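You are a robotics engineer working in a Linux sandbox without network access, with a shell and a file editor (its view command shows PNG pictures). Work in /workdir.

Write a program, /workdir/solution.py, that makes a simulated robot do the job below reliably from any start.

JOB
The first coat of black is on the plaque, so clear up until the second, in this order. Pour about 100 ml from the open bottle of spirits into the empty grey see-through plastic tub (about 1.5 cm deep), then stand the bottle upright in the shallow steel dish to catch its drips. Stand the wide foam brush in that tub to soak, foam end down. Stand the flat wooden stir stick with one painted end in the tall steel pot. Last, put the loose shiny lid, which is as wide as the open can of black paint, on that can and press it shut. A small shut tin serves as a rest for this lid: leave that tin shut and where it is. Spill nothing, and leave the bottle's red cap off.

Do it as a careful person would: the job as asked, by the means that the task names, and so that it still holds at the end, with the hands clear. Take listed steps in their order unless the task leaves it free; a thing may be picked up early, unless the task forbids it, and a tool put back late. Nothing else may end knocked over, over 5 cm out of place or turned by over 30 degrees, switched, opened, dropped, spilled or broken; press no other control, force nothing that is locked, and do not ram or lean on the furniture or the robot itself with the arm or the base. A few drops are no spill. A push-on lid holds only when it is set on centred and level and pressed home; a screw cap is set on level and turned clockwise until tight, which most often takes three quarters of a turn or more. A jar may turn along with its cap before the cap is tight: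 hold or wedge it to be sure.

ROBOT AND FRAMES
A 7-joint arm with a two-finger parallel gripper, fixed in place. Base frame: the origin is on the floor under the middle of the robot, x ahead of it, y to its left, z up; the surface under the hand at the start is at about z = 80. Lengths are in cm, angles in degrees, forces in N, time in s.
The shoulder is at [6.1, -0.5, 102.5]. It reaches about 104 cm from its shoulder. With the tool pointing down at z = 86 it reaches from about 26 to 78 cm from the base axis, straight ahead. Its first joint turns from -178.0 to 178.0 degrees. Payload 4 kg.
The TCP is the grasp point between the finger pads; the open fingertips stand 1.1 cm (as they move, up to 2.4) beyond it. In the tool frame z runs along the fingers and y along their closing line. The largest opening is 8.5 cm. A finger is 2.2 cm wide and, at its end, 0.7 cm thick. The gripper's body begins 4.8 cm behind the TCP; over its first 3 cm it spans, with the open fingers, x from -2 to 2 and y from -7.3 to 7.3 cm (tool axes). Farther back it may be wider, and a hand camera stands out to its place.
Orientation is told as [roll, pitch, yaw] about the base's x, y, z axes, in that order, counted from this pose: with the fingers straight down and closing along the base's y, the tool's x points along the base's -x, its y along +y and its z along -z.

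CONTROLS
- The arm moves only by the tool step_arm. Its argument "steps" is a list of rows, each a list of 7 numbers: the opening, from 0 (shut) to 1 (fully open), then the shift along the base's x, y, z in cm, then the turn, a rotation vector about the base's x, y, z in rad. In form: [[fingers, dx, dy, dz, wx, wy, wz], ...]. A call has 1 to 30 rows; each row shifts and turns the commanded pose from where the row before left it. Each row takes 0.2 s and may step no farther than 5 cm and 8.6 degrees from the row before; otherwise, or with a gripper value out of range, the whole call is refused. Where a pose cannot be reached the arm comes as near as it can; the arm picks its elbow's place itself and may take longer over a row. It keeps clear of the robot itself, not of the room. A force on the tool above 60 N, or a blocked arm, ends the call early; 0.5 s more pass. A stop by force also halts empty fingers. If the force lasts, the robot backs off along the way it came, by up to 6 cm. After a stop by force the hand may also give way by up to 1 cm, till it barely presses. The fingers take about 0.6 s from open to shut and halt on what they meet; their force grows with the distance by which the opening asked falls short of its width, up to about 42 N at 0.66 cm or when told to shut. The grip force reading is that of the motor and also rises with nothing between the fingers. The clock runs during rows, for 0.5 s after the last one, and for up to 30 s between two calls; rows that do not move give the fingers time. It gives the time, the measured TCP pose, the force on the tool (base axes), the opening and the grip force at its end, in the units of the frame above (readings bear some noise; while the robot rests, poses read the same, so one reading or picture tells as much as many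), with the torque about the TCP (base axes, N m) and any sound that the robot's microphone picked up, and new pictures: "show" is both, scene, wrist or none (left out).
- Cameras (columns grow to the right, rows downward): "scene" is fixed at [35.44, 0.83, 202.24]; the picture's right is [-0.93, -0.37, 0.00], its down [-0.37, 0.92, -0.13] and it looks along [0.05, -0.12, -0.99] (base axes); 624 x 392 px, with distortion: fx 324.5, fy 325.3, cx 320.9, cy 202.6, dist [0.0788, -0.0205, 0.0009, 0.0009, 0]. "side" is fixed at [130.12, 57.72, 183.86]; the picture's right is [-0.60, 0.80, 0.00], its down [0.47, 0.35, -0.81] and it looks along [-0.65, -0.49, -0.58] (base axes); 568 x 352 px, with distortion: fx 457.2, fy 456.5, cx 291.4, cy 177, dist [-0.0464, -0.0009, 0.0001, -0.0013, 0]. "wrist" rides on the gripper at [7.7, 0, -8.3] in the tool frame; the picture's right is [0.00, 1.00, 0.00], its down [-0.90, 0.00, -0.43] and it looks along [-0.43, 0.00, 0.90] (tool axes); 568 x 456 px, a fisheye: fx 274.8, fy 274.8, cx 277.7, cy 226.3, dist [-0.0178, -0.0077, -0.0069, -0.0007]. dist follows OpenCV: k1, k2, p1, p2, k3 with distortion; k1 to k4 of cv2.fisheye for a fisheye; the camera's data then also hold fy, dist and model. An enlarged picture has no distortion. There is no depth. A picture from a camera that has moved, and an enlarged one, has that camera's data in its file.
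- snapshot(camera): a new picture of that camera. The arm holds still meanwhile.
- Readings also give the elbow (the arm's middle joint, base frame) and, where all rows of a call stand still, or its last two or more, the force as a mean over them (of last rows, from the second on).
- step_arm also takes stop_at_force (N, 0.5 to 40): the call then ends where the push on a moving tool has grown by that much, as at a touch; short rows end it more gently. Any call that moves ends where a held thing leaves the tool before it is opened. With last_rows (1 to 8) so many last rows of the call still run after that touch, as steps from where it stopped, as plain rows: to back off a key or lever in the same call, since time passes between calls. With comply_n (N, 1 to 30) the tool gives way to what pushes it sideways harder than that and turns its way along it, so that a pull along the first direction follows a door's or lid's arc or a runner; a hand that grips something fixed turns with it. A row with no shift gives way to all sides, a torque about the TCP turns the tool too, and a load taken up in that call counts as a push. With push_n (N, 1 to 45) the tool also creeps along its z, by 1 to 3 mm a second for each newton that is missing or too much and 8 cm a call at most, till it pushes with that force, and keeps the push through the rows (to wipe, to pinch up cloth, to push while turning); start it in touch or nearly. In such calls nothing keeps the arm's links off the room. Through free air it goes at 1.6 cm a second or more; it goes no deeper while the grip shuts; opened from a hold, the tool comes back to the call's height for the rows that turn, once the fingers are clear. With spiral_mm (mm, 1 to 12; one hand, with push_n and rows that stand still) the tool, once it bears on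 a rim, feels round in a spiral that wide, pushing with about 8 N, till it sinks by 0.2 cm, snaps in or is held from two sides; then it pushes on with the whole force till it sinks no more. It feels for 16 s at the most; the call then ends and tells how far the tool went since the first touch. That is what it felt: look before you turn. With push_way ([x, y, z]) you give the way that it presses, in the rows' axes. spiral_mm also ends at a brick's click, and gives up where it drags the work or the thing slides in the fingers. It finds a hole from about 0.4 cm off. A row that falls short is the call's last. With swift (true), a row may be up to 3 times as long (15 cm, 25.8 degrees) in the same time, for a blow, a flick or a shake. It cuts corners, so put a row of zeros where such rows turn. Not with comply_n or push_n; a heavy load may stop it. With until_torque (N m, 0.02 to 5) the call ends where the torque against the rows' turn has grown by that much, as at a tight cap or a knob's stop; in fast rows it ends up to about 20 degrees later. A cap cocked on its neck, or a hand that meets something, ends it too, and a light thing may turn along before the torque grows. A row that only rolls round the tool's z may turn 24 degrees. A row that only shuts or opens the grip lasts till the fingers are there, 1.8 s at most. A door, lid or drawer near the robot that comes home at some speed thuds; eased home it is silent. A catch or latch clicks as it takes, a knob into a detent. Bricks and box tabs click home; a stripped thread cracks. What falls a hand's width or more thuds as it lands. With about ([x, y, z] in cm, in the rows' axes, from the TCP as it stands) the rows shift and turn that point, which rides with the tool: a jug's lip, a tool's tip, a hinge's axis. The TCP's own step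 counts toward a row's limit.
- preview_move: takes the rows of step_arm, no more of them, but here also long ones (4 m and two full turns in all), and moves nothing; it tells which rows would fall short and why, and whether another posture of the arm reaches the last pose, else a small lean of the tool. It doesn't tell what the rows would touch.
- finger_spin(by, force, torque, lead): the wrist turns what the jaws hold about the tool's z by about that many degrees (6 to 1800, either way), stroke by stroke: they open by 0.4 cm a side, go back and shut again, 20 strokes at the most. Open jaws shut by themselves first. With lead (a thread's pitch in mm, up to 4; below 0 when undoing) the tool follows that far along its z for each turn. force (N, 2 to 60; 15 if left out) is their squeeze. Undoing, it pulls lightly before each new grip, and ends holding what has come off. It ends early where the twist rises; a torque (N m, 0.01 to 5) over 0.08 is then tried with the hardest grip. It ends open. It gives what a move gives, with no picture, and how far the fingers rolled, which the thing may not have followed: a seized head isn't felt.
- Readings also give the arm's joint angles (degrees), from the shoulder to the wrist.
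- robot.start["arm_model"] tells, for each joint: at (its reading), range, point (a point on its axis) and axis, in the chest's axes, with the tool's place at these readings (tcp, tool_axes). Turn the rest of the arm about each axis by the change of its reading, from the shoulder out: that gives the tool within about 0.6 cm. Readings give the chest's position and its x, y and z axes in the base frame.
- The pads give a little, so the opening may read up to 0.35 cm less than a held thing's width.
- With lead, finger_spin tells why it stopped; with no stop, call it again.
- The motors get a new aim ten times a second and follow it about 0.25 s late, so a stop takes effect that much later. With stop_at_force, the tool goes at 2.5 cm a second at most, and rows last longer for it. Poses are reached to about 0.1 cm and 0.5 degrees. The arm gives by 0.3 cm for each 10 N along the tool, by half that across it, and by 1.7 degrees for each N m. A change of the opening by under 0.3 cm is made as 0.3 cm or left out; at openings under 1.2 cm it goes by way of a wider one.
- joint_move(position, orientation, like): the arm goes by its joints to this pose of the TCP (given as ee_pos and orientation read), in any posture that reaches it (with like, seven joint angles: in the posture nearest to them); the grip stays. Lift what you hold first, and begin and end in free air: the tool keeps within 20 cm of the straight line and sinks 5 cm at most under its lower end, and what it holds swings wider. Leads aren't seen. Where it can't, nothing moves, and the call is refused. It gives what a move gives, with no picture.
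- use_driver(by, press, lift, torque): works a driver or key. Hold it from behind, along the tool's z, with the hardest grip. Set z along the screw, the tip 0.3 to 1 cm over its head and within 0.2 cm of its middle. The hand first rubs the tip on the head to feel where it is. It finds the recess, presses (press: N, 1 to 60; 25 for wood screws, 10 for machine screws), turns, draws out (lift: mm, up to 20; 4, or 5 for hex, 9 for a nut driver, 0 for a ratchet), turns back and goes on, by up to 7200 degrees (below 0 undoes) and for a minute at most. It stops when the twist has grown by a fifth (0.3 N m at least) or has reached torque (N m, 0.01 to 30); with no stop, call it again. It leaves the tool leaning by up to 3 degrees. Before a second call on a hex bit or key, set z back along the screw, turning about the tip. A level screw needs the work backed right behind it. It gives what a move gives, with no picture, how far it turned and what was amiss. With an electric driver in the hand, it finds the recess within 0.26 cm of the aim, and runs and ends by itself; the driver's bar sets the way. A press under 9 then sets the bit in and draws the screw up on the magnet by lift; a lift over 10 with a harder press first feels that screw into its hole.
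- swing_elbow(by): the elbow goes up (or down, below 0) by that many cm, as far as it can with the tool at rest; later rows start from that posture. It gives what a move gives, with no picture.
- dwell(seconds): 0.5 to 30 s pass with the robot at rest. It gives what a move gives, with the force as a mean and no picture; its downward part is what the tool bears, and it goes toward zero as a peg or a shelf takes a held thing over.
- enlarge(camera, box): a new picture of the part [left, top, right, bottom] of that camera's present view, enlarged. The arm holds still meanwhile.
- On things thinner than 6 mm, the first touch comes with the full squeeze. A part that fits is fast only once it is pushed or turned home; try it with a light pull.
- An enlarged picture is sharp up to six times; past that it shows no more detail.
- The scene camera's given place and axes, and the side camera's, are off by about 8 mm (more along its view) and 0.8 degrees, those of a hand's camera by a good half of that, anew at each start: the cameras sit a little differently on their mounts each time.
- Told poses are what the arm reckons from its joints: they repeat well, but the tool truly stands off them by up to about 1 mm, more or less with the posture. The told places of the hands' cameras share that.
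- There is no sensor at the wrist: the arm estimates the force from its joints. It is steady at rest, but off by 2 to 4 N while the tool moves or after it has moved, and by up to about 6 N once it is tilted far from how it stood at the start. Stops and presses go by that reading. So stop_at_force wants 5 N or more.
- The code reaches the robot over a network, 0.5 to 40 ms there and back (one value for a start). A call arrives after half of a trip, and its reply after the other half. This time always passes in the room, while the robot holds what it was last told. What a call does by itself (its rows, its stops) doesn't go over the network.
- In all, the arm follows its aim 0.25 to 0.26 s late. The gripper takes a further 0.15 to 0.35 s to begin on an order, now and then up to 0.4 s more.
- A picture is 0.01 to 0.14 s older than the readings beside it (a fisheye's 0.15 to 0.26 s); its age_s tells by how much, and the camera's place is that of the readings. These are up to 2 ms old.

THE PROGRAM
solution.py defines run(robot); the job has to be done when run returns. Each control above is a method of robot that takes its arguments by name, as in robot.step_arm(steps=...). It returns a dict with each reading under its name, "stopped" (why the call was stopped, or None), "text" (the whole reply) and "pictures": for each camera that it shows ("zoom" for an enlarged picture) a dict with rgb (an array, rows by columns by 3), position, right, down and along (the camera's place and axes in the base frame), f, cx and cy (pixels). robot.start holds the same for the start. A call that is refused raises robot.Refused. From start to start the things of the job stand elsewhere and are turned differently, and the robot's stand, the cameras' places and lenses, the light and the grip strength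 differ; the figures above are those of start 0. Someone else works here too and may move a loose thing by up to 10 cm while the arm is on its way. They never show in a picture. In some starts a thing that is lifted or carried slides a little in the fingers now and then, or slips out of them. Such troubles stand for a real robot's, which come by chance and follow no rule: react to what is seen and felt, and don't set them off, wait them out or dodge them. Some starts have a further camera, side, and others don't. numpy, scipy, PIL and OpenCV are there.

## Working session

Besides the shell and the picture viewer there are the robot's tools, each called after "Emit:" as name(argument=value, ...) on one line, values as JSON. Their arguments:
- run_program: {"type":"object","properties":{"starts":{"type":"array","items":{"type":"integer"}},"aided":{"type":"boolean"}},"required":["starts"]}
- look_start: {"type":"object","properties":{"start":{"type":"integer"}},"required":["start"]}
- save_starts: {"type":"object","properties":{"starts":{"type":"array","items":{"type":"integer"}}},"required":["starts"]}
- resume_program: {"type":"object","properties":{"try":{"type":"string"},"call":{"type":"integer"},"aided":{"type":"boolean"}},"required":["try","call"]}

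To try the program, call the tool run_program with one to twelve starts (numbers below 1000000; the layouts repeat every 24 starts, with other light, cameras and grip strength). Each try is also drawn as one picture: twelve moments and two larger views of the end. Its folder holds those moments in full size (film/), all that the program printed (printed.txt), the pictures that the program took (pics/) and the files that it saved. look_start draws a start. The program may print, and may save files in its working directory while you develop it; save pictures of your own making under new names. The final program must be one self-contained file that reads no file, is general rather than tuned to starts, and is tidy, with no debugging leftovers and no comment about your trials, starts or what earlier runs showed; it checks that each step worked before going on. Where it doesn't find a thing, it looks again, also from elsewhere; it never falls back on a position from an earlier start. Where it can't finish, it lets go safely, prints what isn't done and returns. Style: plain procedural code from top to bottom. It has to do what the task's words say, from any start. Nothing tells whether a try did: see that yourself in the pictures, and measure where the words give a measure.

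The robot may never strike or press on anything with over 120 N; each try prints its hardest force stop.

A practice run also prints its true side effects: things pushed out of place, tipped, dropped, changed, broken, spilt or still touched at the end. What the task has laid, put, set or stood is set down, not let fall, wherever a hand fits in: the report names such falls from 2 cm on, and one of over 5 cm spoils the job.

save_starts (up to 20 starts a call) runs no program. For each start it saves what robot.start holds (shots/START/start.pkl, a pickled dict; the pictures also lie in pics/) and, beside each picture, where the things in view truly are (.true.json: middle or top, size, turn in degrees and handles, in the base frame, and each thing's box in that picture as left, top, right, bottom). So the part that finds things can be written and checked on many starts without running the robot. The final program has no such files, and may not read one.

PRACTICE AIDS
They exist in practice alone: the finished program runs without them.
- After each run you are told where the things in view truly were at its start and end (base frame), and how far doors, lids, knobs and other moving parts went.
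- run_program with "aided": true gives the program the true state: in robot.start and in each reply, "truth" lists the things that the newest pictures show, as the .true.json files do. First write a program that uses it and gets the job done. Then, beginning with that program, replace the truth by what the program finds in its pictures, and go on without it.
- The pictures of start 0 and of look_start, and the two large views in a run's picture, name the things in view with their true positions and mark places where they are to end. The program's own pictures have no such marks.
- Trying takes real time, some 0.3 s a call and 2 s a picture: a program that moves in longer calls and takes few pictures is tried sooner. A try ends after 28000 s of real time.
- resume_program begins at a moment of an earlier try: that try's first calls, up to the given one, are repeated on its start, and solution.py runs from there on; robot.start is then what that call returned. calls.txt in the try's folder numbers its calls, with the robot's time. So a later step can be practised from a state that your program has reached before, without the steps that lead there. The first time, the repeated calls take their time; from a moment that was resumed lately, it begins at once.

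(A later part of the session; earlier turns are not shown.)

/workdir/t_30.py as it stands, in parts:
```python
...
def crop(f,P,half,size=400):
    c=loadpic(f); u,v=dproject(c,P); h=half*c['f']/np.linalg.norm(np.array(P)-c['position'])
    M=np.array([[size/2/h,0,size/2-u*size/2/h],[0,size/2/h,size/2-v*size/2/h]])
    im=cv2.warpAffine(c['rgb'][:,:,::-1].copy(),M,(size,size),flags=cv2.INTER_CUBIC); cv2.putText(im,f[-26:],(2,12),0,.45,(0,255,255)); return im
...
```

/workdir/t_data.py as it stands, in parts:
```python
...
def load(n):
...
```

View /workdir/runs/042_start212/film.png

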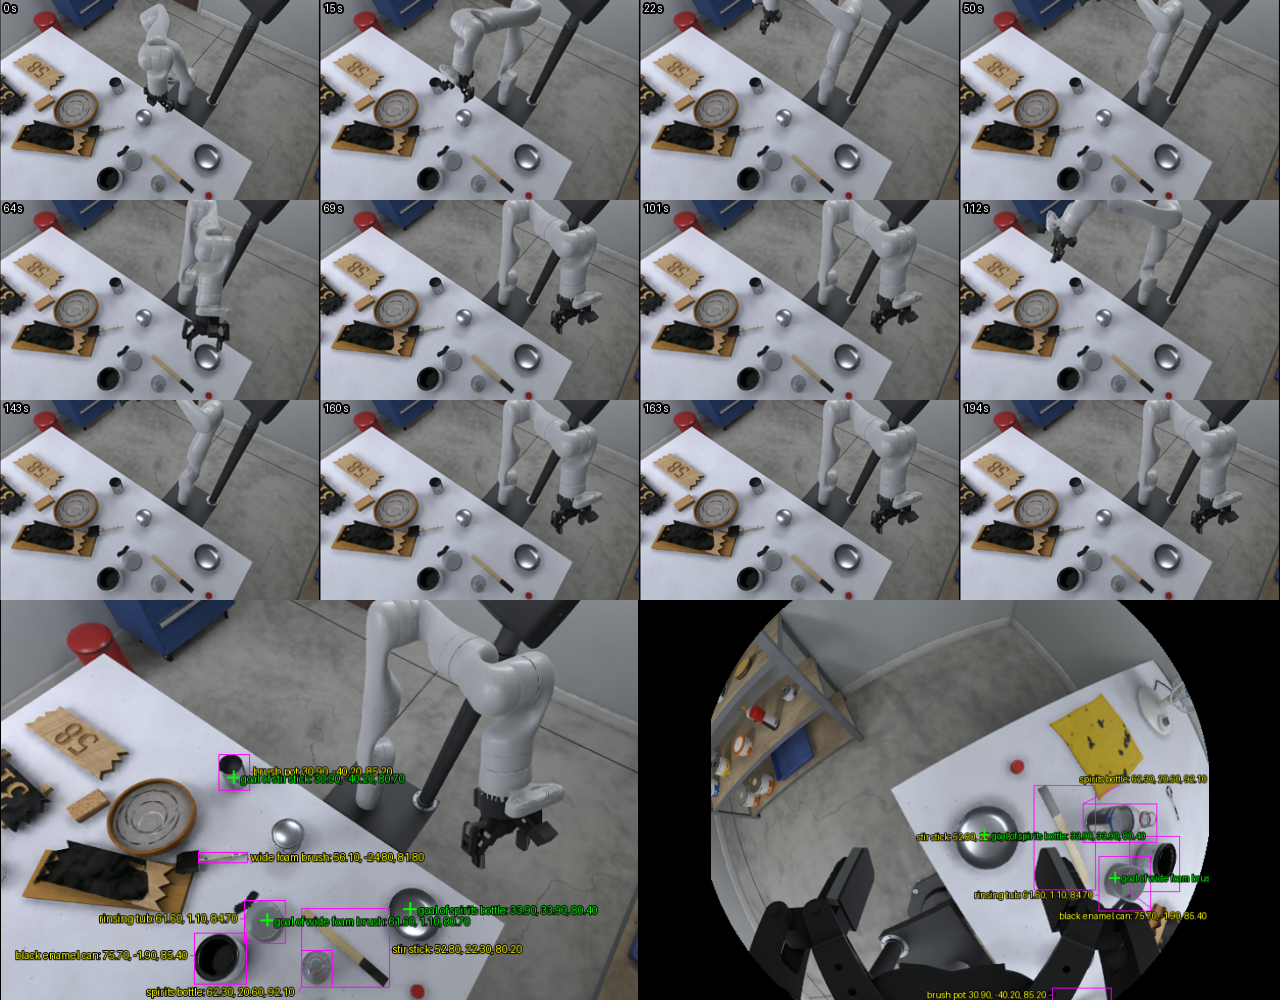

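```bash
cd /workdir && cp final.py final_042.py && cp -r src src_042 && ls runs/042_start212 runs/042_start212/pics | head -80; cat runs/042_start212/calls.txt | cut -c1-150 | head -90
```

```text
runs/042_start212:
calls.txt
film
film.png
pics
printed.txt
solution.py

runs/042_start212/pics:
000_scene.json
000_scene.png
000_side.json
000_side.png
000_wrist.json
000_wrist.png
005_wrist.json
005_wrist.png
008_wrist.json
008_wrist.png
012_wrist.json
012_wrist.png
015_wrist.json
015_wrist.png
019_wrist.json
019_wrist.png
021_scene.json
021_scene.png
022_side.json
022_side.png
026_wrist.json
026_wrist.png
029_wrist.json
029_wrist.png
033_wrist.json
033_wrist.png
036_wrist.json
036_wrist.png
040_wrist.json
040_wrist.png
043_wrist.json
043_wrist.png
046_scene.json
046_scene.png
047_side.json
047_side.png
052_wrist.json
052_wrist.png
056_wrist.json
056_wrist.png
059_wrist.json
059_wrist.png
063_wrist.json
063_wrist.png
066_wrist.json
066_wrist.png
068_scene.json
068_scene.png
069_side.json
069_side.png
073_wrist.json
073_wrist.png
076_wrist.json
076_wrist.png
080_wrist.json
080_wrist.png
083_wrist.json
083_wrist.png
086_wrist.json
086_wrist.png
090_wrist.json
090_wrist.png
092_scene.json
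092_scene.png
093_side.json
093_side.png
1 4.4 s joint_move
2 8.7 s joint_move
3 9.7 s dwell
4 9.7 s snapshot
5 11.8 s joint_move
6 12.8 s dwell
7 12.9 s snapshot
8 15.4 s joint_move
9 16.4 s dwell
10 16.4 s snapshot
11 19.1 s joint_move
12 20.1 s dwell
13 20.1 s snapshot
14 22.4 s joint_move
15 23.5 s dwell
16 23.5 s snapshot
17 24.6 s dwell
18 24.6 s snapshot
19 24.6 s snapshot
20 50.4 s joint_move
21 51.4 s dwell
22 51.5 s snapshot
23 53.9 s joint_move
24 54.9 s dwell
25 54.9 s snapshot
26 57.4 s joint_move
27 58.5 s dwell
28 58.5 s snapshot
29 60.9 s joint_move
30 61.9 s dwell
31 62.0 s snapshot
32 64.3 s joint_move
33 65.3 s dwell
34 65.3 s snapshot
35 67.3 s joint_move
36 68.4 s dwell
37 68.4 s snapshot
38 69.5 s dwell
39 69.5 s snapshot
40 69.5 s snapshot
41 100.5 s dwell
42 102.1 s joint_move
43 103.1 s dwell
44 103.1 s snapshot
45 105.3 s joint_move
46 106.4 s dwell
47 106.4 s snapshot
48 108.8 s joint_move
49 109.8 s dwell
50 109.8 s snapshot
51 112.4 s joint_move
52 113.4 s dwell
53 113.4 s snapshot
54 115.8 s joint_move
55 116.8 s dwell
56 116.8 s snapshot
57 117.9 s dwell
58 117.9 s snapshot
59 118.0 s snapshot
60 143.4 s joint_move
61 144.4 s dwell
62 144.5 s snapshot
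63 147.0 s joint_move
64 148.0 s dwell
65 148.0 s snapshot
66 150.3 s joint_move
67 151.4 s dwell
68 151.4 s snapshot
69 153.6 s joint_move
70 154.7 s dwell
71 154.7 s snapshot
72 157.2 s joint_move
73 158.2 s dwell
74 158.2 s snapshot
75 160.4 s joint_move
76 161.4 s dwell
77 161.5 s snapshot
78 162.5 s dwell
79 162.5 s snapshot
80 162.6 s snapshot
81 193.6 s dwell
```

```bash
cd /workdir && cat src/c_4long.py
```

```text
# ---------------------------------------------------------------- seeing the brush and the stick

# Along each, from its middle: where the bare wood begins and ends, and where the black part ends; half the
# width and half the thickness of the wood; half the width of the black part; height and rise (cm per cm) as it lies.
BARS = {"brush": {"from": -9.2, "to": 5.3, "tip": 11.8, "half": 0.55, "thin": 0.55, "broad": 3.7,
                  "height": 0.8, "rise": 0.03},
        "stick": {"from": -15.0, "to": 6.5, "tip": 15.0, "half": 1.35, "thin": 0.22, "broad": 1.35,
                  "height": 0.35, "rise": 0.0}}
# The black part of each, seen from the side: places along it, each with half its thickness there.
BLACK_PARTS = {"brush": [(5.3, 1.05), (9.9, 1.05), (11.8, 0.2)], "stick": [(6.5, 0.22), (15.0, 0.22)]}
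FLOOR = 0.3        # the height of the floor of the tub and of the pot
BAR_SHOWS = 0.33   # the least score of a pose that fits


def standing_parts():
    return [np.vstack([ring(things[name], radius, at, 12) for at in (0, height)])
            for name, (radius, height) in BULK.items() if name in things and name != "cap"]


def table_maps(views, middle, half):
    """Maps of the table's pale wood, warm colours, black and any wood, as the views show it together."""
    grid, total, weights = plane(middle, half, COARSE, 0.5), 0.0, 1e-3
    for view in views:
        colour, shown = sampled(masked(view, standing_parts()), grid)
        rays = eye_of(view) - grid
        distance = np.linalg.norm(rays, axis=2)
        weight = (shown * np.minimum(view["f"] * rays[..., 2] / distance ** 2, 6.0) ** 2)[..., None]
        kinds = [tint(colour, "pale wood"), tint(colour, "warm"),
                 between(colour.max(2), 0.6, 0.35), tint(colour, "wood")]
        total, weights = total + weight * np.dstack(kinds), weights + weight
    return (total / weights).astype(np.float32)


def bar_search(maps, name, middle):
    """The best score, middle and direction for the brush or stick lying on the table."""
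    bar = BARS[name]
    spots = np.argwhere(cv2.blur(maps[..., 0], (2, 2)) - 0.5 * cv2.blur(maps[..., 1], (21, 21)) > 0.25)[:, ::-1]
    if not len(spots):
        return 0.0, None, None
    spots = spots[::len(spots) // 5000 + 1].astype(np.float32)
    centre = (bar["from"] + bar["to"]) / 2
    wood, black = np.linspace(bar["from"] + 0.5, bar["to"] - 0.5, 12), np.linspace(bar["to"] + 1, bar["tip"] - 1, 4)
    inner, outer = bar["half"] - 0.5, bar["half"] + 0.8
    probes = [[(s, t) for s in lengths for t in widths] for lengths, widths in (
        (wood, (-inner, inner)), (wood, (outer,)), (wood, (-outer,)),
        (black, (0.7 - bar["broad"], bar["broad"] - 0.7)), ((bar["from"] - 1, bar["to"] + 1), (-inner, inner)))]
    best = 0.0, None, None
    for heading in range(0, 360, 3):
        axes = np.array([level(heading), level(heading + 90)])[:, :2]
        inside, left, right, tip, ends = (
            cv2.remap(maps, spots[:, None] + ((np.array(part) - [centre, 0]) @ axes / COARSE).astype(np.float32),
                      None, cv2.INTER_LINEAR).mean(1) for part in probes)
        scores = (inside[:, 0] - np.maximum(left[:, 1], right[:, 1]) - 0.3 * ends[:, 0]) * (0.3 + 0.7 * tip[:, 2])
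        if scores.max() > best[0]:
            place = middle + (spots[scores.argmax()] - len(maps) // 2) * COARSE - centre * axes[0]
            best = float(scores.max()), point(place, bar["height"]), unit(level(heading) + bar["rise"] * UP)
    return best


def bar_scores(view, wood, name, middles, alongs, flats):
    """For each pose of the brush or stick: how well its wood stands out in a view, and how much shows."""
    bar = BARS[name]
    across, wide = (units(np.cross(alongs, way)) for way in (eye_of(view) - middles, flats))
    halves = np.sqrt(bar["thin"] ** 2 + (bar["half"] ** 2 - bar["thin"] ** 2) * (across * wide).sum(1) ** 2)
    edges = [(s, side, 0, side) for s in np.linspace(bar["from"] + 0.6, bar["to"] - 0.6, 12) for side in (-1, 1)]
    edges += [(bar[end], share, way, 0) for end, way in (("from", -1), ("to", 1)) for share in (-0.4, 0, 0.4)]
    lengths, shares, endways, sideways = np.tile(np.transpose(edges), 6)
    outwards = np.repeat([-0.12, -0.3, -0.5, 0.12, 0.3, 0.5], len(edges))
    widths = np.outer(halves, shares) + np.maximum(outwards, -halves[:, None]) * sideways
    points = (middles[:, None] + (lengths + outwards * endways)[:, None] * alongs[:, None]
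              + widths[..., None] * across[:, None])
    values, shown = (part.reshape(len(middles), 2, -1) for part in sampled(dict(view, colour=wood), points))
    steps, shown = values[:, 0] - values[:, 1], shown.all(1)
    lopsided = np.abs(steps[:, 0:24:2] - steps[:, 1:24:2]) * shown[:, 0:24:2] * shown[:, 1:24:2]
    return np.array([(steps * shown).mean(1) - lopsided.sum(1) / 50, shown.mean(1)]) * between(halves, 0, 0.55)


def outline_scores(view, dark, name, middles, alongs, flats):
    """For each pose of the brush or stick: how well its black part's outline stands out, and how much shows."""
    profile = BLACK_PARTS[name] + [(at, -half) for at, half in BLACK_PARTS[name][::-1]]
    left, right = (np.array([(*corner, side * BARS[name]["broad"]) for corner in profile]) for side in (-1, 1))
    edges = np.vstack([left, right, left]), np.vstack([np.roll(left, 1, 0), np.roll(right, 1, 0), right])
    wide, eye = units(np.cross(alongs, flats)), eye_of(view)
    axes = np.stack([alongs, np.cross(wide, alongs), wide], 1)
    starts, ends = (middles[:, None] - eye + corners @ axes for corners in edges)
    normals = np.cross(starts, ends)
    sides = normals @ starts.transpose(0, 2, 1)
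    lengths = np.linalg.norm(normals, axis=2) * ((sides.max(2) < 1e-6) | (sides.min(2) > -1e-6))
    outwards = units(-normals * np.sign(sides.sum(2, keepdims=True)))
    points = np.stack([eye + starts + share * (ends - starts) + offset * outwards
                       for offset in (-0.12, -0.4, 0.12, 0.4) for share in (0.15, 0.38, 0.62, 0.85)], 1)
    values, shown = (part.reshape(len(middles), 2, 8, -1)
                     for part in sampled(dict(view, colour=dark), points.reshape(len(middles), -1, 3)))
    weights = shown.all(1) * (lengths / (8 * lengths.sum(1, keepdims=True) + 1e-9))[:, None]
    return np.array([((values[:, 0] - values[:, 1]) * weights).sum((1, 2)), weights.sum((1, 2))])


def twisted(alongs, flat, angles):
    """The normals of a bar's flat side, turned about its length by these angles (rad)."""
    return np.cos(angles)[:, None] * flat + np.sin(angles)[:, None] * units(np.cross(alongs, flat))


def best_amounts(scores, count):
    """The best score of a row of amounts, each usually within 1 or so, and that row."""
    chance = np.random.default_rng(0)
    mean, spread = np.zeros(count), np.eye(count)
    for _ in range(12):
        amounts = chance.multivariate_normal(mean, spread, 400)
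        found = scores(amounts)
        best = np.argsort(0.002 * (amounts ** 2).sum(1) - found)[:40]
        mean, spread = amounts[best].mean(0), 1.5 * np.cov(amounts[best].T)
    return float(found[best].mean()), mean


def bar_fit(views, name, middle, along, moves, flat=UP, twist=0.0, outlined=False):
    """Fit the pose of the brush or stick to the views. Gives the score, the middle and the direction.

    Each row of moves is a way in which it may be off: a shift of its middle and one of its direction.
    Its flat side may be turned by about the twist (rad). It is fitted by its wood and, if outlined, its black part.
    """
    cues = []
    for view in views:
        ray = eye_of(view) - middle
        sharpness = min(view["f"] / np.linalg.norm(ray), 15.0)
        kinds = [(bar_scores, "pale wood", 1.01 - (unit(ray) @ along) ** 2)] + [(outline_scores, "ink", 0.7)] * outlined
        cues += [(partial(scoring, view, tint(view["colour"], kind), name), sharpness * weight)
                 for scoring, kind, weight in kinds
                 if scoring(view, view["clear"], name, middle[None], along[None], flat)[1] > 0.2]
    if not cues:
        return 0.0, middle, along

    def posed(amounts):
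        changes = amounts[:, :-1] @ moves
        alongs = units(along + changes[:, 3:])
        return middle + changes[:, :3], alongs, twisted(alongs, flat, twist * amounts[:, -1])

    def scores(amounts):
        found, shown = sum(weight * scoring(*posed(amounts)) for scoring, weight in cues)
        return found / np.maximum(shown, 0.5 * sum(weight for _, weight in cues))

    score, amounts = best_amounts(scores, len(moves) + 1)
    return score, *(part[0] for part in posed(amounts[None])[:2])


def free_moves(along, across, slide, aside, swing, heave, tilt):
    """Moves for bar_fit: shifts along, across and square to both, and turns to the last two sides."""
    square, none = np.cross(along, across), np.zeros(3)
    return np.array([np.concatenate(pair) for pair in (
        (slide * along, none), (aside * across, none), (none, swing * across),
        (heave * square, none), (none, tilt * square))])


def tip_scores(views, name, middles, alongs):
    """For each pose of the brush or stick: how likely it is that the black part is at that end of the wood."""
    lengths = np.geomspace(0.8, BARS[name]["tip"] - BARS[name]["to"] - 1, 6) + BARS[name]["to"]
    tips = middles[:, None] + alongs[:, None] * lengths[:, None]
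    dark, shown = sum(np.array([between(colour.max(2), 0.65, 0.3) * shows, shows]).sum(2)
                      for colour, shows in (sampled(view, tips) for view in views))
    return (0.5 + (dark + 1) / (shown + 2)) * (tips[:, -1, 2] > TABLE - 1) * (alongs[:, 2] < 0.7)


def best_of_guesses(views, name, middles, alongs, count):
    """Fit the brush or stick from the best few of many poses that differ. Gives what bar_fit gives."""
    flats = twisted(alongs, UP, np.random.default_rng(0).uniform(-1.6, 1.6, len(alongs)))
    found, shown = sum(bar_scores(view, tint(view["colour"], "pale wood"), name, middles, alongs, flats)
                       for view in views)
    scores, fits = found / (shown + 1) * tip_scores(views, name, middles, alongs), []
    for _ in range(count):
        best = scores.argmax()
        moves = free_moves(alongs[best], unit(np.cross(UP, alongs[best] + 1e-6)), 1.0, 0.3, 0.04, 0.4, 0.05)
        fits.append(bar_fit(views, name, middles[best], alongs[best], moves, flats[best], 0.5))
        scores[(np.linalg.norm(middles - middles[best], axis=1) < 5) & (alongs @ alongs[best] > 0.95)] = -1
    return max(fits, key=lambda fit: fit[0])


def bar_in_vessel(views, name, vessel):
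    """Fit the brush or stick as it would lean in a vessel. Gives what bar_fit gives."""
    radius, height, _ = CIRCLES[vessel][0]
    chance = np.random.default_rng(0)
    floor = np.vstack([ring(things[vessel], (radius - 0.6) * share ** 0.5, FLOOR) for share in np.linspace(0, 1, 20)])
    tips = chance.choice(floor, 6000)
    alongs = units(tips - chance.choice(ring(things[vessel], radius - 0.6, height, 180), len(tips)))
    return best_of_guesses(views, name, tips - BARS[name]["tip"] * alongs, alongs, 2)


def bar_anyhow(views, name, near):
    """Fit the brush or stick in any pose near a place, from where the views agree on wood. Gives what bar_fit gives."""
    bar, grid = BARS[name], np.vstack([plane(near, 25, 0.5, height) for height in np.arange(0.5, 27, 0.5)])
    woods = (sampled(dict(view, colour=tint(view["colour"], "lone wood")), grid) for view in views)
    found, shown = sum(np.array([values * shows, shows]) for values, shows in woods)
    agreed = (found / (shown + 0.7)).reshape(-1, grid.shape[1], grid.shape[1])
    agreed -= ndimage.grey_opening(agreed, (1, *[int(4 * bar["half"]) + 2] * 2))
    spots = grid[(agreed.reshape(shown.shape) > 0.25) & (shown > 1)]
    ends = np.random.default_rng(0).choice(spots, (2, 200000)) if len(spots) else np.zeros((2, 0, 3))
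    lengths = np.linalg.norm(ends[1] - ends[0], axis=1) / (bar["to"] - bar["from"])
    ends = ends[:, (lengths > 0.5) & (lengths < 1.05)]
    if not ends.size:
        return 0.0, None, None
    cells = (np.linspace(*ends, 12) - grid[0, 0]).T[::-1] / 0.5
    filled = ndimage.map_coordinates(agreed, cells, order=0)
    ends = ends[:, np.argsort(-np.minimum(filled, 0.5).sum(1))[:3000]]
    ends = np.concatenate([ends, ends[::-1]], 1)
    alongs = units(ends[1] - ends[0])
    score, middle, along = best_of_guesses(views, name, ends[0] - bar["from"] * alongs, alongs, 3)
    middles, alongs = np.array([middle, middle + (bar["from"] + bar["to"]) * along]), np.array([along, -along])
    best = np.argmax(tip_scores(views, name, middles, alongs))
    return score, middles[best], alongs[best]


def boards_in(maps, middle):
    """Low cylinders that cover the boards and plaques in the table's maps."""
    wide = cv2.morphologyEx((maps[..., 3] > 0.5).astype(np.uint8), cv2.MORPH_CLOSE, np.ones((5, 5), np.uint8))
    depth = ndimage.distance_transform_edt(ndimage.binary_fill_holes(wide)) * COARSE
    grid, cylinders = plane(middle, len(maps) // 2 * COARSE, COARSE, 0)[..., :2], []
    depth[np.linalg.norm(grid - arm["shoulder"][:2], axis=2) > 85] = 0
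    while depth.max() > 2.0 and len(cylinders) < 10:
        centre, radius = grid.reshape(-1, 2)[depth.argmax()], depth.max()
        cylinders.append((*centre, radius + 0.5, TABLE + 4.0))
        depth[np.linalg.norm(grid - centre, axis=2) < radius + 0.5] = 0
    return cylinders
```

```bash
cd /workdir && cat src/f_1look.py src/f_2steps.py
```

```text
# ---------------------------------------------------------------- keeping track of the things

# The headings and dips from which the hand looks over the bench; the second round is for what the first missed.
SURVEYS = [[(55, 72), (25, 52), (-10, 75), (-45, 52), (-78, 72)],
           [(-95, 55), (-60, 70), (-25, 45), (5, 62), (35, 45), (60, 58)]]
BENCH, BENCH_HALF = np.array([25.0, -10.0]), 80
seen = {}   # for each round thing, its sightings since it last moved


def glance(camera="wrist"):
    return as_view(arm["robot"].snapshot(camera=camera)["pictures"][camera], camera)


def look(cameras=None):
    """Fresh views, taken with the arm at rest."""
    pause(0.5)
    return [glance(camera) for camera in cameras or arm["cameras"]]


def enlarged(view, middle, half):
    """A sharper view of what lies within half (cm) of a point; the view itself if it doesn't show the point."""
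    pixel, size = project(view, middle), np.array(view["clear"].shape[::-1])
    margin = half * view["f"] / np.linalg.norm(middle - view["position"])
    if (pixel < 0).any() or (pixel > size).any():
        return view
    box = np.concatenate([np.maximum(pixel - margin, 0), np.minimum(pixel + margin, size)]).astype(int)
    try:
        picture = arm["robot"].enlarge(camera=view["camera"], box=box.tolist())["pictures"]["zoom"]
    except arm["robot"].Refused:
        return view
    return as_view(picture, view["camera"], view["white"])


def loaded_fingers():
    """The balls that cover the fingers and what they hold."""
    held = arm["held"]
    return np.vstack([OPEN_FINGERS if held["gap"] > 4 else SHUT_FINGERS, held["load"]]) if held else OPEN_FINGERS


def held_names():
    return [arm["held"]["name"]] if arm["held"] else []


def past_load(views):
    """The views without what the hand holds."""
    tcp, tool = arm["pose"]
    balls = arm["held"]["load"] if arm["held"] else []
    return [masked(view, [tcp + tool @ ball[:3] + BALL * (ball[3] - 0.5) for ball in balls]) for view in views]


def record(name, sights):
    """Keep new sightings of a thing: all from the hand, and the latest from each fixed camera."""
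    fixed = {sight["view"]["camera"] for sight in sights} - {"wrist"}
    seen[name] = [sight for sight in seen.get(name, [])[-9:] if sight["view"]["camera"] not in fixed] + sights


def recalibrate():
    places = {name: things[name] for name, sights in seen.items() if sights}
    things.update(calibrate([sight for name in places for sight in seen[name]], places))


def locate(name, views):
    """Bring a round thing's place up to date. Gives whether it was seen."""
    fit = spotted(past_load(views), name)
    if fit is None:
        return False
    place, sights = fit
    shifts = [np.linalg.norm(misfit(sight, things[name])) * sight["doubt"] * sight["grain"] for sight in sights]
    if np.median(shifts) > 0.6:
        seen[name], things[name] = [], place
    record(name, sights)
    things[name] = place_from(seen[name], things[name])
    return True


def note_bar(name, middle, along):
    things[name], in_way[name] = {"middle": middle, "along": along}, bar_cylinders(name, middle, along)


def is_propped(middle):
    return middle[2] > TABLE + 4


def fit_lying(name, views, middle, along):
    """Fit the brush or stick where it lies, at the height and slope given. Gives what bar_fit gives."""
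    views = views if is_propped(middle) else [masked(view, standing_parts()) for view in views]
    return bar_fit(views, name, middle, along, free_moves(along, unit(np.cross(UP, along)), 0.6, 0.5, 0.04, 1e-3, 1e-3))


def bar_flat(views, name, near, half):
    """Fit the brush or stick as it would lie flat on the table, within half of a place. Gives what bar_fit gives."""
    found, middle, along = bar_search(table_maps(views, near, half), name, near)
    return fit_lying(name, views, middle, along) if found > 0.38 else (0.0, None, None)


def locate_lying(name, views, near, half):
    """Update the pose of the brush or stick: lying as it was, or flat on the table. Gives whether it was seen."""
    score, middle, along = fit_lying(name, views, **things[name]) if name in things else (0.0, None, None)
    if score < BAR_SHOWS or not is_propped(middle):
        flat = bar_flat(views, name, near, half)
        if flat[0] > 0.9 * score:
            score, middle, along = flat
    if score > BAR_SHOWS:
        note_bar(name, middle, along)
    return score > BAR_SHOWS


def sighted(name, views):
    if name in BARS:
        return locate_lying(name, views, things[name]["middle"][:2], 30)
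    return locate(name, views)


def refresh(views):
    """Bring the places of all round things up to date, and with them the cameras' mounts."""
    for name in list(seen):
        locate(name, views)
    recalibrate()
    if "bottle" not in seen:
        things["bottle"] = things["dish"]
    if "lid" in seen:
        things["tin"] = things["lid"]


def overview(stops):
    """Views of the bench from high up, or from as near to each stop as the arm gets."""
    views = []
    for heading, dip in stops:
        wrist = point(arm["shoulder"] + 27 * level(heading), 75), aimed(heading, dip)
        with suppress(NoWay):
            travel(postures(backed(wrist, -WRIST_BACK))[0])
        views += look(["wrist"])
    return views + look([camera for camera in arm["cameras"] if camera != "wrist"])


def identify(views):
    """Find all things in the views, and calibrate the cameras by them. Gives the names of those not found."""
    places = {}
    for name in CIRCLES:
        places.update({name: place for score, place in search(views, name, BENCH, BENCH_HALF, 1.2)[::-1]
                       if score > LIKELY[name] and all(apart(place, spot) > CIRCLES[other][0][0] + 1.5
                                                       for other, spot in places.items())})
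    if "turntable" in places:
        in_way["turntable"] = [(*places.pop("turntable"), 13.7, TABLE + 7.6)]
    things.update(places)
    for reach in (1.5, 0.6):
        seen.clear()
        for name in set(CLEAR) & set(places):
            sights = [sighting(view, name, things[name], reach * (1 if view["camera"] == "wrist" else 2))
                      for view in views]
            sights = [sight for sight in sights if sight and sight["score"] > 0.7 * CLEAR[name]]
            if sights:
                seen[name] = sights
        if seen:
            recalibrate()
    if "lid" in seen:
        things["tin"] = things["lid"]
    in_way["boards"] = boards_in(table_maps(views, BENCH, BENCH_HALF), BENCH)
    return ([name for name in CLEAR if name not in seen]
            + [name for name in BARS if not locate_lying(name, views, BENCH, BENCH_HALF)])


def survey():
    views = []
    for stops in SURVEYS:
        views += overview(stops)
        missing = identify(views)
        if not missing:
            return
    raise Trouble("not found: " + ", ".join(missing))


def kept_level():
    """Whether the hand holds a thing that it must not tip."""
    return bool(arm["held"]) and arm["held"]["name"] in ("bottle", "lid")


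def peeks(target, slope, view, start, _):
    """Options to bring the hand's camera to where it looks down on a point, past the fingers and their load."""
    rays = [unit([aside, -up, 1]) @ view["axes"] for aside in (0, -0.5, 0.5, -0.95, 0.95) for up in (0.05, 0.35)]
    rays = [start[1].T @ ray for ray in rays if sampled(view, (view["position"] + 30 * ray + 4 * BALL)[None])[1].all()]
    if arm["held"]:
        heading, taken = heading_of(start[1][:, 2]), arm["held"]["taken"][1]
        upright = turn(UP, heading - heading_of(taken[:, 2])) @ taken if kept_level() else start[1]
        stances = [turn(level(heading + 90), nod) @ upright @ turn(UP, roll)
                   for nod in range(0, 25 if kept_level() else 85, 12) for roll in (0, -20, 20, -38, 38)]
    else:
        stances = [aimed(bearing(target), dip) for dip in range(10, 91, 10)]
    options = []
    for axes, ray in product([turn(UP, swing) @ stance for swing in (0, -35, 35, -70, 70) for stance in stances], rays):
        miss = abs(np.degrees(np.arcsin(-axes[2] @ ray)) - slope)
        for distance in (35, 45) if miss < 7 else ():
            end = target - axes @ (WRIST_CAMERA + distance * ray), axes
            way = carried(start, end, 0 if kept_level() else 3) if arm["held"] else [end]
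            options.append({"cost": miss / 8 + distance / 15, "legs": [leg(way, loaded_fingers(), held_names())]})
    return options


def peek(target, slope=58):
    """Move to where the hand's camera sees a point well, and give fresh views."""
    view = past_load([glance()])[0]
    option = plan([partial(peeks, target, slope, view)], "look from nearby", anew=not arm["held"])
    if arm["held"]:
        follow(option["legs"], cm=2.5, degrees=5)
    else:
        begin(option)
    return look()


def middle_of(name):
    return things[name]["middle"] if name in BARS else point(things[name], BULK[name][1] / 2)


def find(name):
    """Make sure of where a thing is, looking from elsewhere if need be."""
    views = look()
    if not arm["held"]:
        refresh(views)
    if sighted(name, views) or sighted(name, peek(middle_of(name))):
        return
    for stops in SURVEYS if not arm["held"] else ():
        views = overview(stops)
        if locate_lying(name, views, BENCH, BENCH_HALF) if name in BARS else locate(name, views):
            return
    raise Trouble(f"the {name} is not to be seen")


# ---------------------------------------------------------------- taking and bringing

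SEEN = []  # DEV
astray = {}   # where the brush and the stick last left the fingers
FIRM = 17.5   # N; a grip that holds the bottle and is far from crushing it


def approach(name, stages, gap):
    """Bring the open fingers up to a thing, making sure of its place on the way. Gives the planned grip."""
    for _ in range(4):
        find(name)
        option, planned = plan(stages, f"take the {name}", anew=True), middle_of(name)
        set_fingers(gap)
        begin(option)
        views = look()
        refresh(views)
        if not sighted(name, views) or apart(middle_of(name), planned) > 1.5:
            continue
        move([renewed(option, stages[0])["ready"]], cm=2.5)
        sighted(name, look())
        if apart(middle_of(name), planned) < 1.5:
            return renewed(option, stages[0])
        move(option["legs"][0]["poses"][:1])
    raise Trouble(f"the {name} is not where it was seen")


def confirm(name, way_back):
    """Look once more at a round thing that the hand is closing in on. If it now stands elsewhere, draw back."""
    fit = spotted(past_load(look()), name)
    print("confirm", name, fit and (round(evidence(fit[1]), 1), len(fit[1]), fit[0] - things[name]))  # DEV
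    if fit and apart(fit[0], things[name]) > 2:
        things[name], seen[name] = fit
        move(way_back, cm=1.5, degrees=5)
        raise Trouble(f"the {name} has been moved")


def grasp(name, option, squeezes, width, load):
    """Shut the fingers on a thing, step by step till they hold it firmly, and lift it.

    If they don't find its width, they let go and draw back.
    """
    for squeeze in squeezes:
        gap = set_fingers(squeeze, 5)
        if arm["reply"]["gripper_force"] > FIRM:
            break
    if not width - 0.6 < gap < width + 0.5 or arm["reply"]["gripper_force"] < 3:
        set_fingers(min(width + 2, 8.5))
        move([option["ready"]], cm=1.5)
        raise Trouble(f"the fingers missed the {name}")
    arm["held"] = {"name": name, "gap": gap, "load": load, "taken": option["hold"], "pose": option.get("held"),
                   "stops": 0}
    move([option["lifted"]], cm=2.0)
    check_hold()


def holding():
    """Whether the fingers still stand as far apart as when they took hold, and short of what is asked of them."""
    held, gap = arm["held"], arm["reply"]["finger_gap"]
    return bool(held) and abs(gap - held["gap"]) < 0.3 and gap > 8.5 * arm["opening"] + 0.12


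def check_hold():
    if not holding():
        raise Trouble(f"the {arm['held']['name']} has slipped from the fingers")


def let_go():
    """Note that the hand is empty, and where a brush or stick has left it."""
    for name in set(held_names()) & set(BARS):
        astray[name] = arm["pose"][0] + arm["pose"][1] @ arm["held"]["pose"]["middle"]
    arm["held"] = None


def release(gap):
    set_fingers(gap)
    let_go()


def withdraw(touching=(), balls=SHUT_FINGERS):
    """Bring the hand up from where it has worked."""
    try:
        follow(plan([partial(ways_up, touching=touching, balls=balls)], "rise")["legs"])
    except Trouble:
        move([shifted(arm["aim"], 8 * UP)], cm=1.5)


def carry_back(end, touching):
    """Carry the held thing back to a pose where it has been."""
    def ways_back(start, _):
        return [{"cost": rise / 10, "legs": [leg(carried(start, end, rise), loaded_fingers(), held_names() + touching)]}
                for rise in (0, 10, 20)]

    follow(plan([ways_back], "carry it back")["legs"], cm=2.5, degrees=5)


def put_back():
    """Set down what the hand holds, where it was taken from if there is a way, and get clear."""
    held = arm["held"]
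    try:
        carry_back(shifted(held["taken"], 8 * UP), ["tin"])
    except Trouble:
        arm["aim"] = arm["pose"]
    lower((point(arm["aim"][0], 1.5), arm["aim"][1]), 0.0)
    release(min(held["gap"] + 2, 8.5))
    move([backed(arm["aim"], 8)], cm=1.5)
    withdraw(obstacles()[0])


def bring(target, stages, what):
    """Carry the held thing along the first leg of a plan, and make sure there of the target's place."""
    for _ in range(4):
        option, planned = plan(stages, what, arm["held"]["pose"]), things[target]
        follow(option["legs"][:1], **({"cm": 2.5, "degrees": 5} if kept_level() else {}))
        views = look()
        check_hold()
        if not locate(target, views):
            here = arm["aim"]
            find(target)
            if apart(things[target], planned) < 1.5:
                carry_back(here, [target])
                views = look()
        if apart(things[target], planned) < 1.5:
            return option, views
    raise Trouble(f"the {target} is not where it was seen")


# ---------------------------------------------------------------- pouring

WANTED, ENOUGH = 100.0, 87.0   # ml
ML_PER_NEWTON = 138.0
ML_PER_CM = 72.0          # in the tub
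LINE_OF_NONE = 0.49       # from where the liquid's line rises
RUN_OUT_TIME = 4.8        # s in which most of what stands over the bottle's lip runs out
# By tilt, the ml that stay in the bottle.
KEPT_TILTS = [66, 72, 75, 78, 81, 90, 93, 96, 99, 102]
KEPT = [630, 600, 572, 525, 454, 191, 110, 44, 13, 2]
FILLS = np.arange(100.0, 630.0, 2.0)
# For each way that the bottle may have been filled: what has run out by now, and how badly that fits the readings.
spirits = {"poured": 0 * FILLS, "misfit": 0 * FILLS, "time": 0.0}


def likely(values):
    """The mean of values that depend on the fill."""
    return float(np.average(values, weights=np.exp(spirits["misfit"].min() - spirits["misfit"])))
< truncated lines 374-425 >
...100))
    move([pose_at(arm["held"]["pose"], tilt) for tilt in range(0, 61, 10)], cm=1.5, degrees=3)
    confirm("tub", [pose_at(arm["held"]["pose"], tilt) for tilt in range(50, -1, -10)])
    move([pose_at(arm["held"]["pose"], tilt) for tilt in np.linspace(60, aim, 5)], cm=1.5, degrees=3)
    spirits["time"] = arm["reply"]["time_s"]
    last, rests, poured = None, 0, 0.0
    while aim < 104:
        tilt = bottle_tilt()
        force = pause(0.5)
        run_on(tilt, arm["reply"]["time_s"] - 0.75)
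        if rests and apart(force, last[0]) < 0.12:
            weigh_in(((spirits["poured"] - last[1]) / ML_PER_NEWTON - (force - last[0])[2]) / 0.018)
        before, poured, to_come = poured, likely(spirits["poured"]), likely(excess(tilt))
        last, rests = (force, spirits["poured"]), rests + 1
        print("  pour", round(aim, 1), round(tilt, 1), arm["reply"]["time_s"], force, np.round([poured, to_come, likely(FILLS)]))  # DEV
        if (rests > 2 or before > 40) and poured + 0.25 * to_come > amount:
            run_on(tilt, arm["reply"]["time_s"] + 0.4)
            return aim
        if rests > 3 and to_come < 20 and poured + to_come < amount + 4:
            height = grip_height(glance(), arm["held"]["pose"])
            arm["held"]["pose"] = height or arm["held"]["pose"]
            aim += min(2.0 if aim > 77 else 3.0, (amount + 16 - poured - to_come) / 32)
            move([pose_at(arm["held"]["pose"], aim)], degrees=4)
            run_on(tilt, arm["reply"]["time_s"] - 0.4)
            rests = 0
    return aim


def tilt_back(pose_at):
    move([pose_at(arm["held"]["pose"], tilt) for tilt in np.linspace(bottle_tilt() - 6, 0, 10)], cm=2.0, degrees=6)


def pour():
    """Pour by the weight that the bottle loses, see how deep it stands, and add what is missing."""
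    if not arm["held"]:
        take_bottle()
    for _ in range(4):
        if likely(spirits["poured"]) < ENOUGH:
            option, views = bring("tub", [pours, bottle_stands, ways_up], "pour")
            measure_bottle(views[0])
            pose_at = partial(pour_pose, option["heading"], option["side"])
            try:
                run_out(pose_at, 0.9 * WANTED + 0.1 * likely(spirits["poured"]))   # short of it: more can be added
            finally:
                if holding() and bottle_tilt() > 10:
                    tilt_back(pose_at)
        middle, expected = middle_of("tub"), LINE_OF_NONE + spirits["poured"] / ML_PER_CM
        view = past_load([enlarged(peek(middle, 50)[0], middle, 8)])[0]
        height = liquid_line(view, likely(expected))
        print("poured", round(likely(spirits["poured"])), "fill", round(likely(FILLS)), "line", height)  # DEV
        SEEN.append((likely(spirits["poured"]), view))  # DEV
        if height is not None:
            weigh_in((expected - height) / 0.07)
        if likely(spirits["poured"]) > ENOUGH:
            return
    raise Trouble("too little has run into the tub")


def stand_bottle():
    if not arm["held"]:
        take_bottle()
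    option, views = bring("dish", [bottle_stands, ways_up], "stand the bottle in the dish")
    measure_bottle(views[0])
    option = renewed(option, bottle_stands, arm["held"]["pose"])
    go_to(option["above"])
    move([shifted(option["stood"], 5.5 * UP)], cm=2.0)
    confirm("dish", [option["above"]])
    if not -1.0 < lower(option["stood"], 1.5, 6.0) < 2.5:
        move([option["above"]], cm=1.5)
        raise Trouble("the bottle does not come down on the floor of the dish")
    release(8.5)
    things["bottle"] = things["dish"]
    move([backed(arm["aim"], 8)], cm=1.5)
    withdraw(["bottle", "dish"], OPEN_FINGERS)
    place, sights = pinned(look(), "bottle", things["dish"], 2.0)
    print("bottle stands", evidence(sights), place - things["dish"])  # DEV
    if evidence(sights) < 0.8 or apart(place, things["dish"]) > 3:
        raise Trouble("the bottle does not stand in the dish")
    del seen["bottle"]


# ---------------------------------------------------------------- standing the brush and the stick

def measure_hold(name, views):
    """See how the brush or stick now lies in the fingers. Gives how far its tip is from where it was taken to be.

    It lies much as before, unless a swivel fits clearly better.
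    """
    check_hold()
    (tcp, tool), held = arm["pose"], arm["held"]["pose"]
    middle, along = tcp + tool @ held["middle"], tool @ held["along"]
    views, fits = [view if view["camera"] == "wrist" else enlarged(view, middle, 20) for view in views], []
    dev_hold(name, views)  # DEV
    for slide, swivel in ((0.3, 0.015), (0.8, 0.15)):
        moves = free_moves(along, tool[:, 1], slide, 0.1, 0.02, 0.1, swivel)
        moves[4, :3] = moves[4, 3:] * ((held["middle"] - [0, 0, 1.5]) @ held["along"])   # about the fingertips
        fits.append(bar_fit(views, name, middle, along, moves, np.cross(along, tool[:, 1]), swivel, outlined=True))
    swivelled = fits[1][0] > fits[0][0] + 0.07
    score, middle, along = fits[swivelled]
    print("in hand", name, len(views), np.round([fit[0] for fit in fits], 2), held["middle"], held["along"], tool.T @ (middle - tcp), tool.T @ along, true_hold(name))  # DEV
    if score < 0.4 and 0 < fits[0][0] < 0.22:
        put_back()
        raise Trouble(f"the {name} has shifted far in the fingers")
    if score > 0.4 and (swivelled or len(views) > 1):
        now = {"middle": tool.T @ (middle - tcp), "along": tool.T @ along}
        arm["held"].update(pose=now, load=long_load(name, now))
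    return float(np.linalg.norm(tip_of(name, **arm["held"]["pose"]) - tip_of(name, **held)))


def pick_long(name, stages):
    shape = LONG[name]
    option = approach(name, stages, shape["around"])
    move([shifted(option["hold"], 1.2 * UP)], cm=2.0)
    lower(option["hold"], 0.6)
    ease_off(0.15 * UP)
    off_plan = option["hold"][1].T @ (option["hold"][0] - arm["aim"][0])
    held = dict(option["held"], middle=option["held"]["middle"] + off_plan)
    grasp(name, dict(option, held=held), [shape["squeeze"]], 2 * BARS[name]["half"], long_load(name, held))
    measure_hold(name, [glance()])
    lowest = (arm["aim"][0] + arm["held"]["load"][:, :3] @ arm["aim"][1].T)[:, 2].min() - TABLE
    if lowest < LIFT - 2:
        move([shifted(arm["aim"], (LIFT - lowest) * UP)], cm=2.0)


def take_long(name):
    """Pick up the brush or stick. Where it lies too tight for that, first lay it somewhere better."""
    stages = [partial(long_grips, name, False), partial(long_stands, name), ways_up]
    try:
        pick_long(name, stages)
    except NoWay:
        pick_long(name, [partial(long_grips, name, True), partial(long_lays, name)])
        arm["held"]["taken"] = plan([partial(long_lays, name)], f"lay the {name} down", arm["held"]["pose"])["laid"]
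        put_back()
        if not stands(name):
            pick_long(name, stages)


def is_stood(name, middle, along):
    vessel, tip = LONG[name]["into"], tip_of(name, middle, along)
    return apart(tip, things[vessel]) < CIRCLES[vessel][0][0] + 0.5 and tip[2] < TABLE + 5 and along[2] < -0.6


def stands(name, placed=False):
    """See how the brush or stick has come to rest after leaving the fingers. Gives whether it stands in its vessel.

    If it was placed there, two looks may settle that; else it takes views from all sides.
    """
    vessel, near, views = LONG[name]["into"], astray[name], look()
    with suppress(NoWay):
        views += peek(point(near, 10))
    score, middle, along = bar_in_vessel(views, name, vessel)
    print("leans", name, round(score, 2), middle, along, things[vessel], len(views))  # DEV
    if placed and score > 0.45 and is_stood(name, middle, along):
        note_bar(name, middle, along)
        return True
    for stops in SURVEYS:
        views += overview(stops)
        refresh(views[-8:])
        fits = [bar_in_vessel(views, name, vessel), bar_flat(views, name, BENCH, BENCH_HALF),
                bar_anyhow(views, name, near)]
        score, middle, along = fits[np.argmax(np.array([fit[0] for fit in fits]) * [1.0, 1.0, 0.88])]
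        print("rests", name, round(score, 2), np.round([fit[0] for fit in fits], 2), middle, along, things[vessel], len(views))  # DEV
        if score > BAR_SHOWS:
            note_bar(name, middle, along)
            return is_stood(name, middle, along)
    raise Trouble(f"the {name} is not to be seen")


def bring_over(name):
    """Bring the held brush or stick over its vessel, however it now lies in the fingers. Gives the way to stand it."""
    stages, what = [partial(long_stands, name), ways_up], f"stand the {name}"
    option, views = bring(LONG[name]["into"], stages, what)
    for _ in range(4):
        if measure_hold(name, views) < 1.5:
            option = renewed(option, stages[0], arm["held"]["pose"])
            move([option["above"]], cm=2.0, degrees=4)
            return option
        option = plan(stages, what, arm["held"]["pose"])
        follow(option["legs"][:1], cm=2.5, degrees=5)
        views = look()
    put_back()
    raise Trouble(f"the {name} keeps shifting in the fingers")


def stand_long(name):
    shape, vessel = LONG[name], LONG[name]["into"]
    if not arm["held"]:
        if name in astray and stands(name):
            return
        take_long(name)
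    option = bring_over(name)
    at_rim = move([shifted(option["stood"], 6 * UP)], cm=0.5, stop_at_force=7.0)
    if at_rim or lower(option["stood"], -0.4, 6.0) > 3:
        move([shifted(option["above"], 3 * UP)], cm=1.5)
        arm["held"]["stops"] += 1
        if arm["held"]["stops"] > 1:
            put_back()
        raise Trouble(f"the {name} does not go down into the {vessel}")
    print("lowered", name, round(arm["pose"][0][2] - option["stood"][0][2], 2))  # DEV
    check_hold()
    release(shape["around"] + 1)
    in_way[name] = bar_cylinders(name, *leaning(name, option["heading"], shape["slant"]))
    move([backed(arm["aim"], 7)], cm=1.5)
    withdraw([name], finger_balls(shape["around"] + 1))
    if not stands(name, placed=True):
        raise Trouble(f"the {name} does not stand in the {vessel}")


# ---------------------------------------------------------------- shutting the can

def measure_lid(views):
    """See with the fixed cameras where the held lid is, as against the can."""
    tcp, tool = arm["pose"]
    middle = tcp + tool @ arm["held"]["pose"]
    circles = [(radius, middle[2] - TABLE + height - LID_REST, side) for radius, height, side in CIRCLES["lid"]]
    shifts = []
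    for view in views[1:]:
        view = enlarged(view, (middle + point(things["can"], CAN_TOP)) / 2, 15)
        lid = sighting(view, "lid", middle[:2], 2.5, circles)
        can = pinned(past_load([view]), "can", things["can"], 0.6)[0]
        if lid and lid["score"] > CLEAR["lid"]:
            shifts.append(place_from([lid], middle[:2]) - middle[:2] - (can - things["can"]))
    print("lid in hand", shifts)  # DEV
    if shifts:
        arm["held"]["pose"] = arm["held"]["pose"] + np.mean(shifts, 0) @ tool[:2]


def lay_lid():
    """Bring the lid onto the can."""
    if not arm["held"]:
        option = approach("lid", [lid_grips, lid_sets, partial(ways_up, touching=["can"], balls=SHUT_FINGERS)], LID_GAP)
        go_to(option["ready"])
        move([option["hold"]], cm=1.0)
        grasp("lid", option, [0.0], 2 * LID_HALF, lid_load(option["held"]))
        seen.pop("lid")
    option, views = bring("can", [lid_sets], "lay the lid on the can")
    measure_lid(views)
    option = renewed(option, lid_sets, arm["held"]["pose"])
    move([option["above"]], cm=2.0, degrees=4)
    confirm("can", option["legs"][0]["poses"][-1:])
    go_to(shifted(option["laid"], 0.8 * UP))
    move([option["laid"]], cm=0.3)
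    check_hold()
    release(LID_LOOSE)
    things["lid"] = things["can"]
    move(option["freeing"], cm=0.3, degrees=3)
    withdraw(["can", "lid"])


def press_lid(sweep):
    """Press on the lid's middle. Gives whether it was heard to snap home."""
    set_fingers(0.0)
    option = plan([partial(lid_presses, sweep)], "press the lid", anew=True)
    begin(option, SHUT_FINGERS)
    planned = things["can"]
    if locate("can", look()) and apart(things["can"], planned) > 1.5:
        things["lid"] = things["can"]
        raise Trouble("the can is not where it was seen")
    print("can at press", things["can"] - planned)  # DEV
    option = renewed(option, partial(lid_presses, sweep))
    move(option["way"] + [shifted(option["touch"], 1.5 * UP)], cm=1.0 if sweep else 2.0)
    lower(option["touch"], 0.8)
    for force in (19, 26, 32):
        reply = noted(arm["robot"].step_arm(steps=[[0.0] * 7] * 8, push_n=force, push_way=[0, 0, -1]))
        print("press", force, reply.get("heard"), arm["pose"][0] - option["touch"][0], reply["contact_force"])  # DEV
        if "snap" in str(reply.get("heard")):
            break
    ease_off(2 * UP)
    move([option["above"]])
    return "snap" in str(reply.get("heard"))


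def shut_can():
    if apart(things["lid"], things["can"]) > 3:
        lay_lid()
    if not (press_lid(False) or press_lid(True)):
        raise Trouble("the lid has not snapped home")


# ---------------------------------------------------------------- the job

def recover(trouble):
    """Note whether the hand still holds its thing, set down what it can't bring on, and get an empty hand clear."""
    pause(0.5)
    arm["aim"] = arm["pose"]
    if not holding():
        let_go()
        if arm["pose"][0][2] < TABLE + 14:
            withdraw(obstacles()[0])
    elif isinstance(trouble, NoWay):
        put_back()


def attempt(what, step, tries):
    """Try a step till it has worked. Gives whether it has."""
    troubles = (Trouble, arm["robot"].Refused)
    for _ in range(tries):
        try:
            step()
            print("done", what, arm["reply"]["time_s"])  # DEV
            return True
        except troubles as trouble:
            print(f"Trying to {what}: {trouble}.")
            with suppress(*troubles):
                recover(trouble)
    with suppress(*troubles):
        if holding():
            put_back()
    return False


def run(robot):
    arm.update(robot=robot, held=None, opening=1.0,
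               cameras=["wrist"] + [camera for camera in ("scene", "side") if camera in robot.start["pictures"]])
    load_model(robot.start)
    noted(robot.start)
    arm["aim"] = arm["pose"]
    steps = [("find the things", survey, 2),
             ("pour the spirits into the tub", pour, 6),
             ("stand the bottle in the dish", stand_bottle, 4),
             ("stand the brush in the tub", partial(stand_long, "brush"), 10),
             ("stand the stick in the pot", partial(stand_long, "stick"), 10),
             ("shut the can", shut_can, 4)]
    for number, step in enumerate(steps):
        if not attempt(*step):
            print("Not done: " + "; ".join(what for what, _, _ in steps[number:]) + ".")
            return
    print("All done.")
```

```bash
cd /workdir && python3 -c "
from PIL import Image
a=Image.open('runs/042_start212/pics/021_scene.png'); print(a.size)
b=Image.open('runs/042_start212/pics/022_side.png')
W=Image.new('RGB',(1300,920))
W.paste(a.crop((110,190,290,320)).resize((650,470),Image.LANCZOS),(0,0))
W.paste(b.resize((650,403)),(650,0))
W.paste(Image.open('runs/042_start212/pics/015_wrist.png'),(0,470))
W.paste(Image.open('runs/042_start212/pics/012_wrist.png'),(650,470))
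W.save('/tmp/v.png')
"; ls shots | wc -l; ls shots | tr '\n' ' '; python3 - <<'E'
import glob,json,collections
c=collections.Counter()
for d in sorted(glob.glob('/workdir/shots/*')):
    seen={}
    for f in glob.glob(d+'/pics/*.true.json'):
        t=json.load(open(f))
        t=t if isinstance(t,list) else t.get('things',t)
        for o in t:
            if o['name'] in('wide foam brush','stir stick'):
                seen[o['name']]=o
    for n,o in seen.items():
        c[(n,round(o['middle'][2],1))]+=1
print(c)
E
```

```text
(624, 392)
30
0 10 11 12 13 14 15 16 17 18 19 2 20 21 22 23 24 26 27 28 29 3 30 31 4 5 6 7 8 9 Traceback (most recent call last):
  File "<stdin>", line 12, in <module>
KeyError: 'middle'
```

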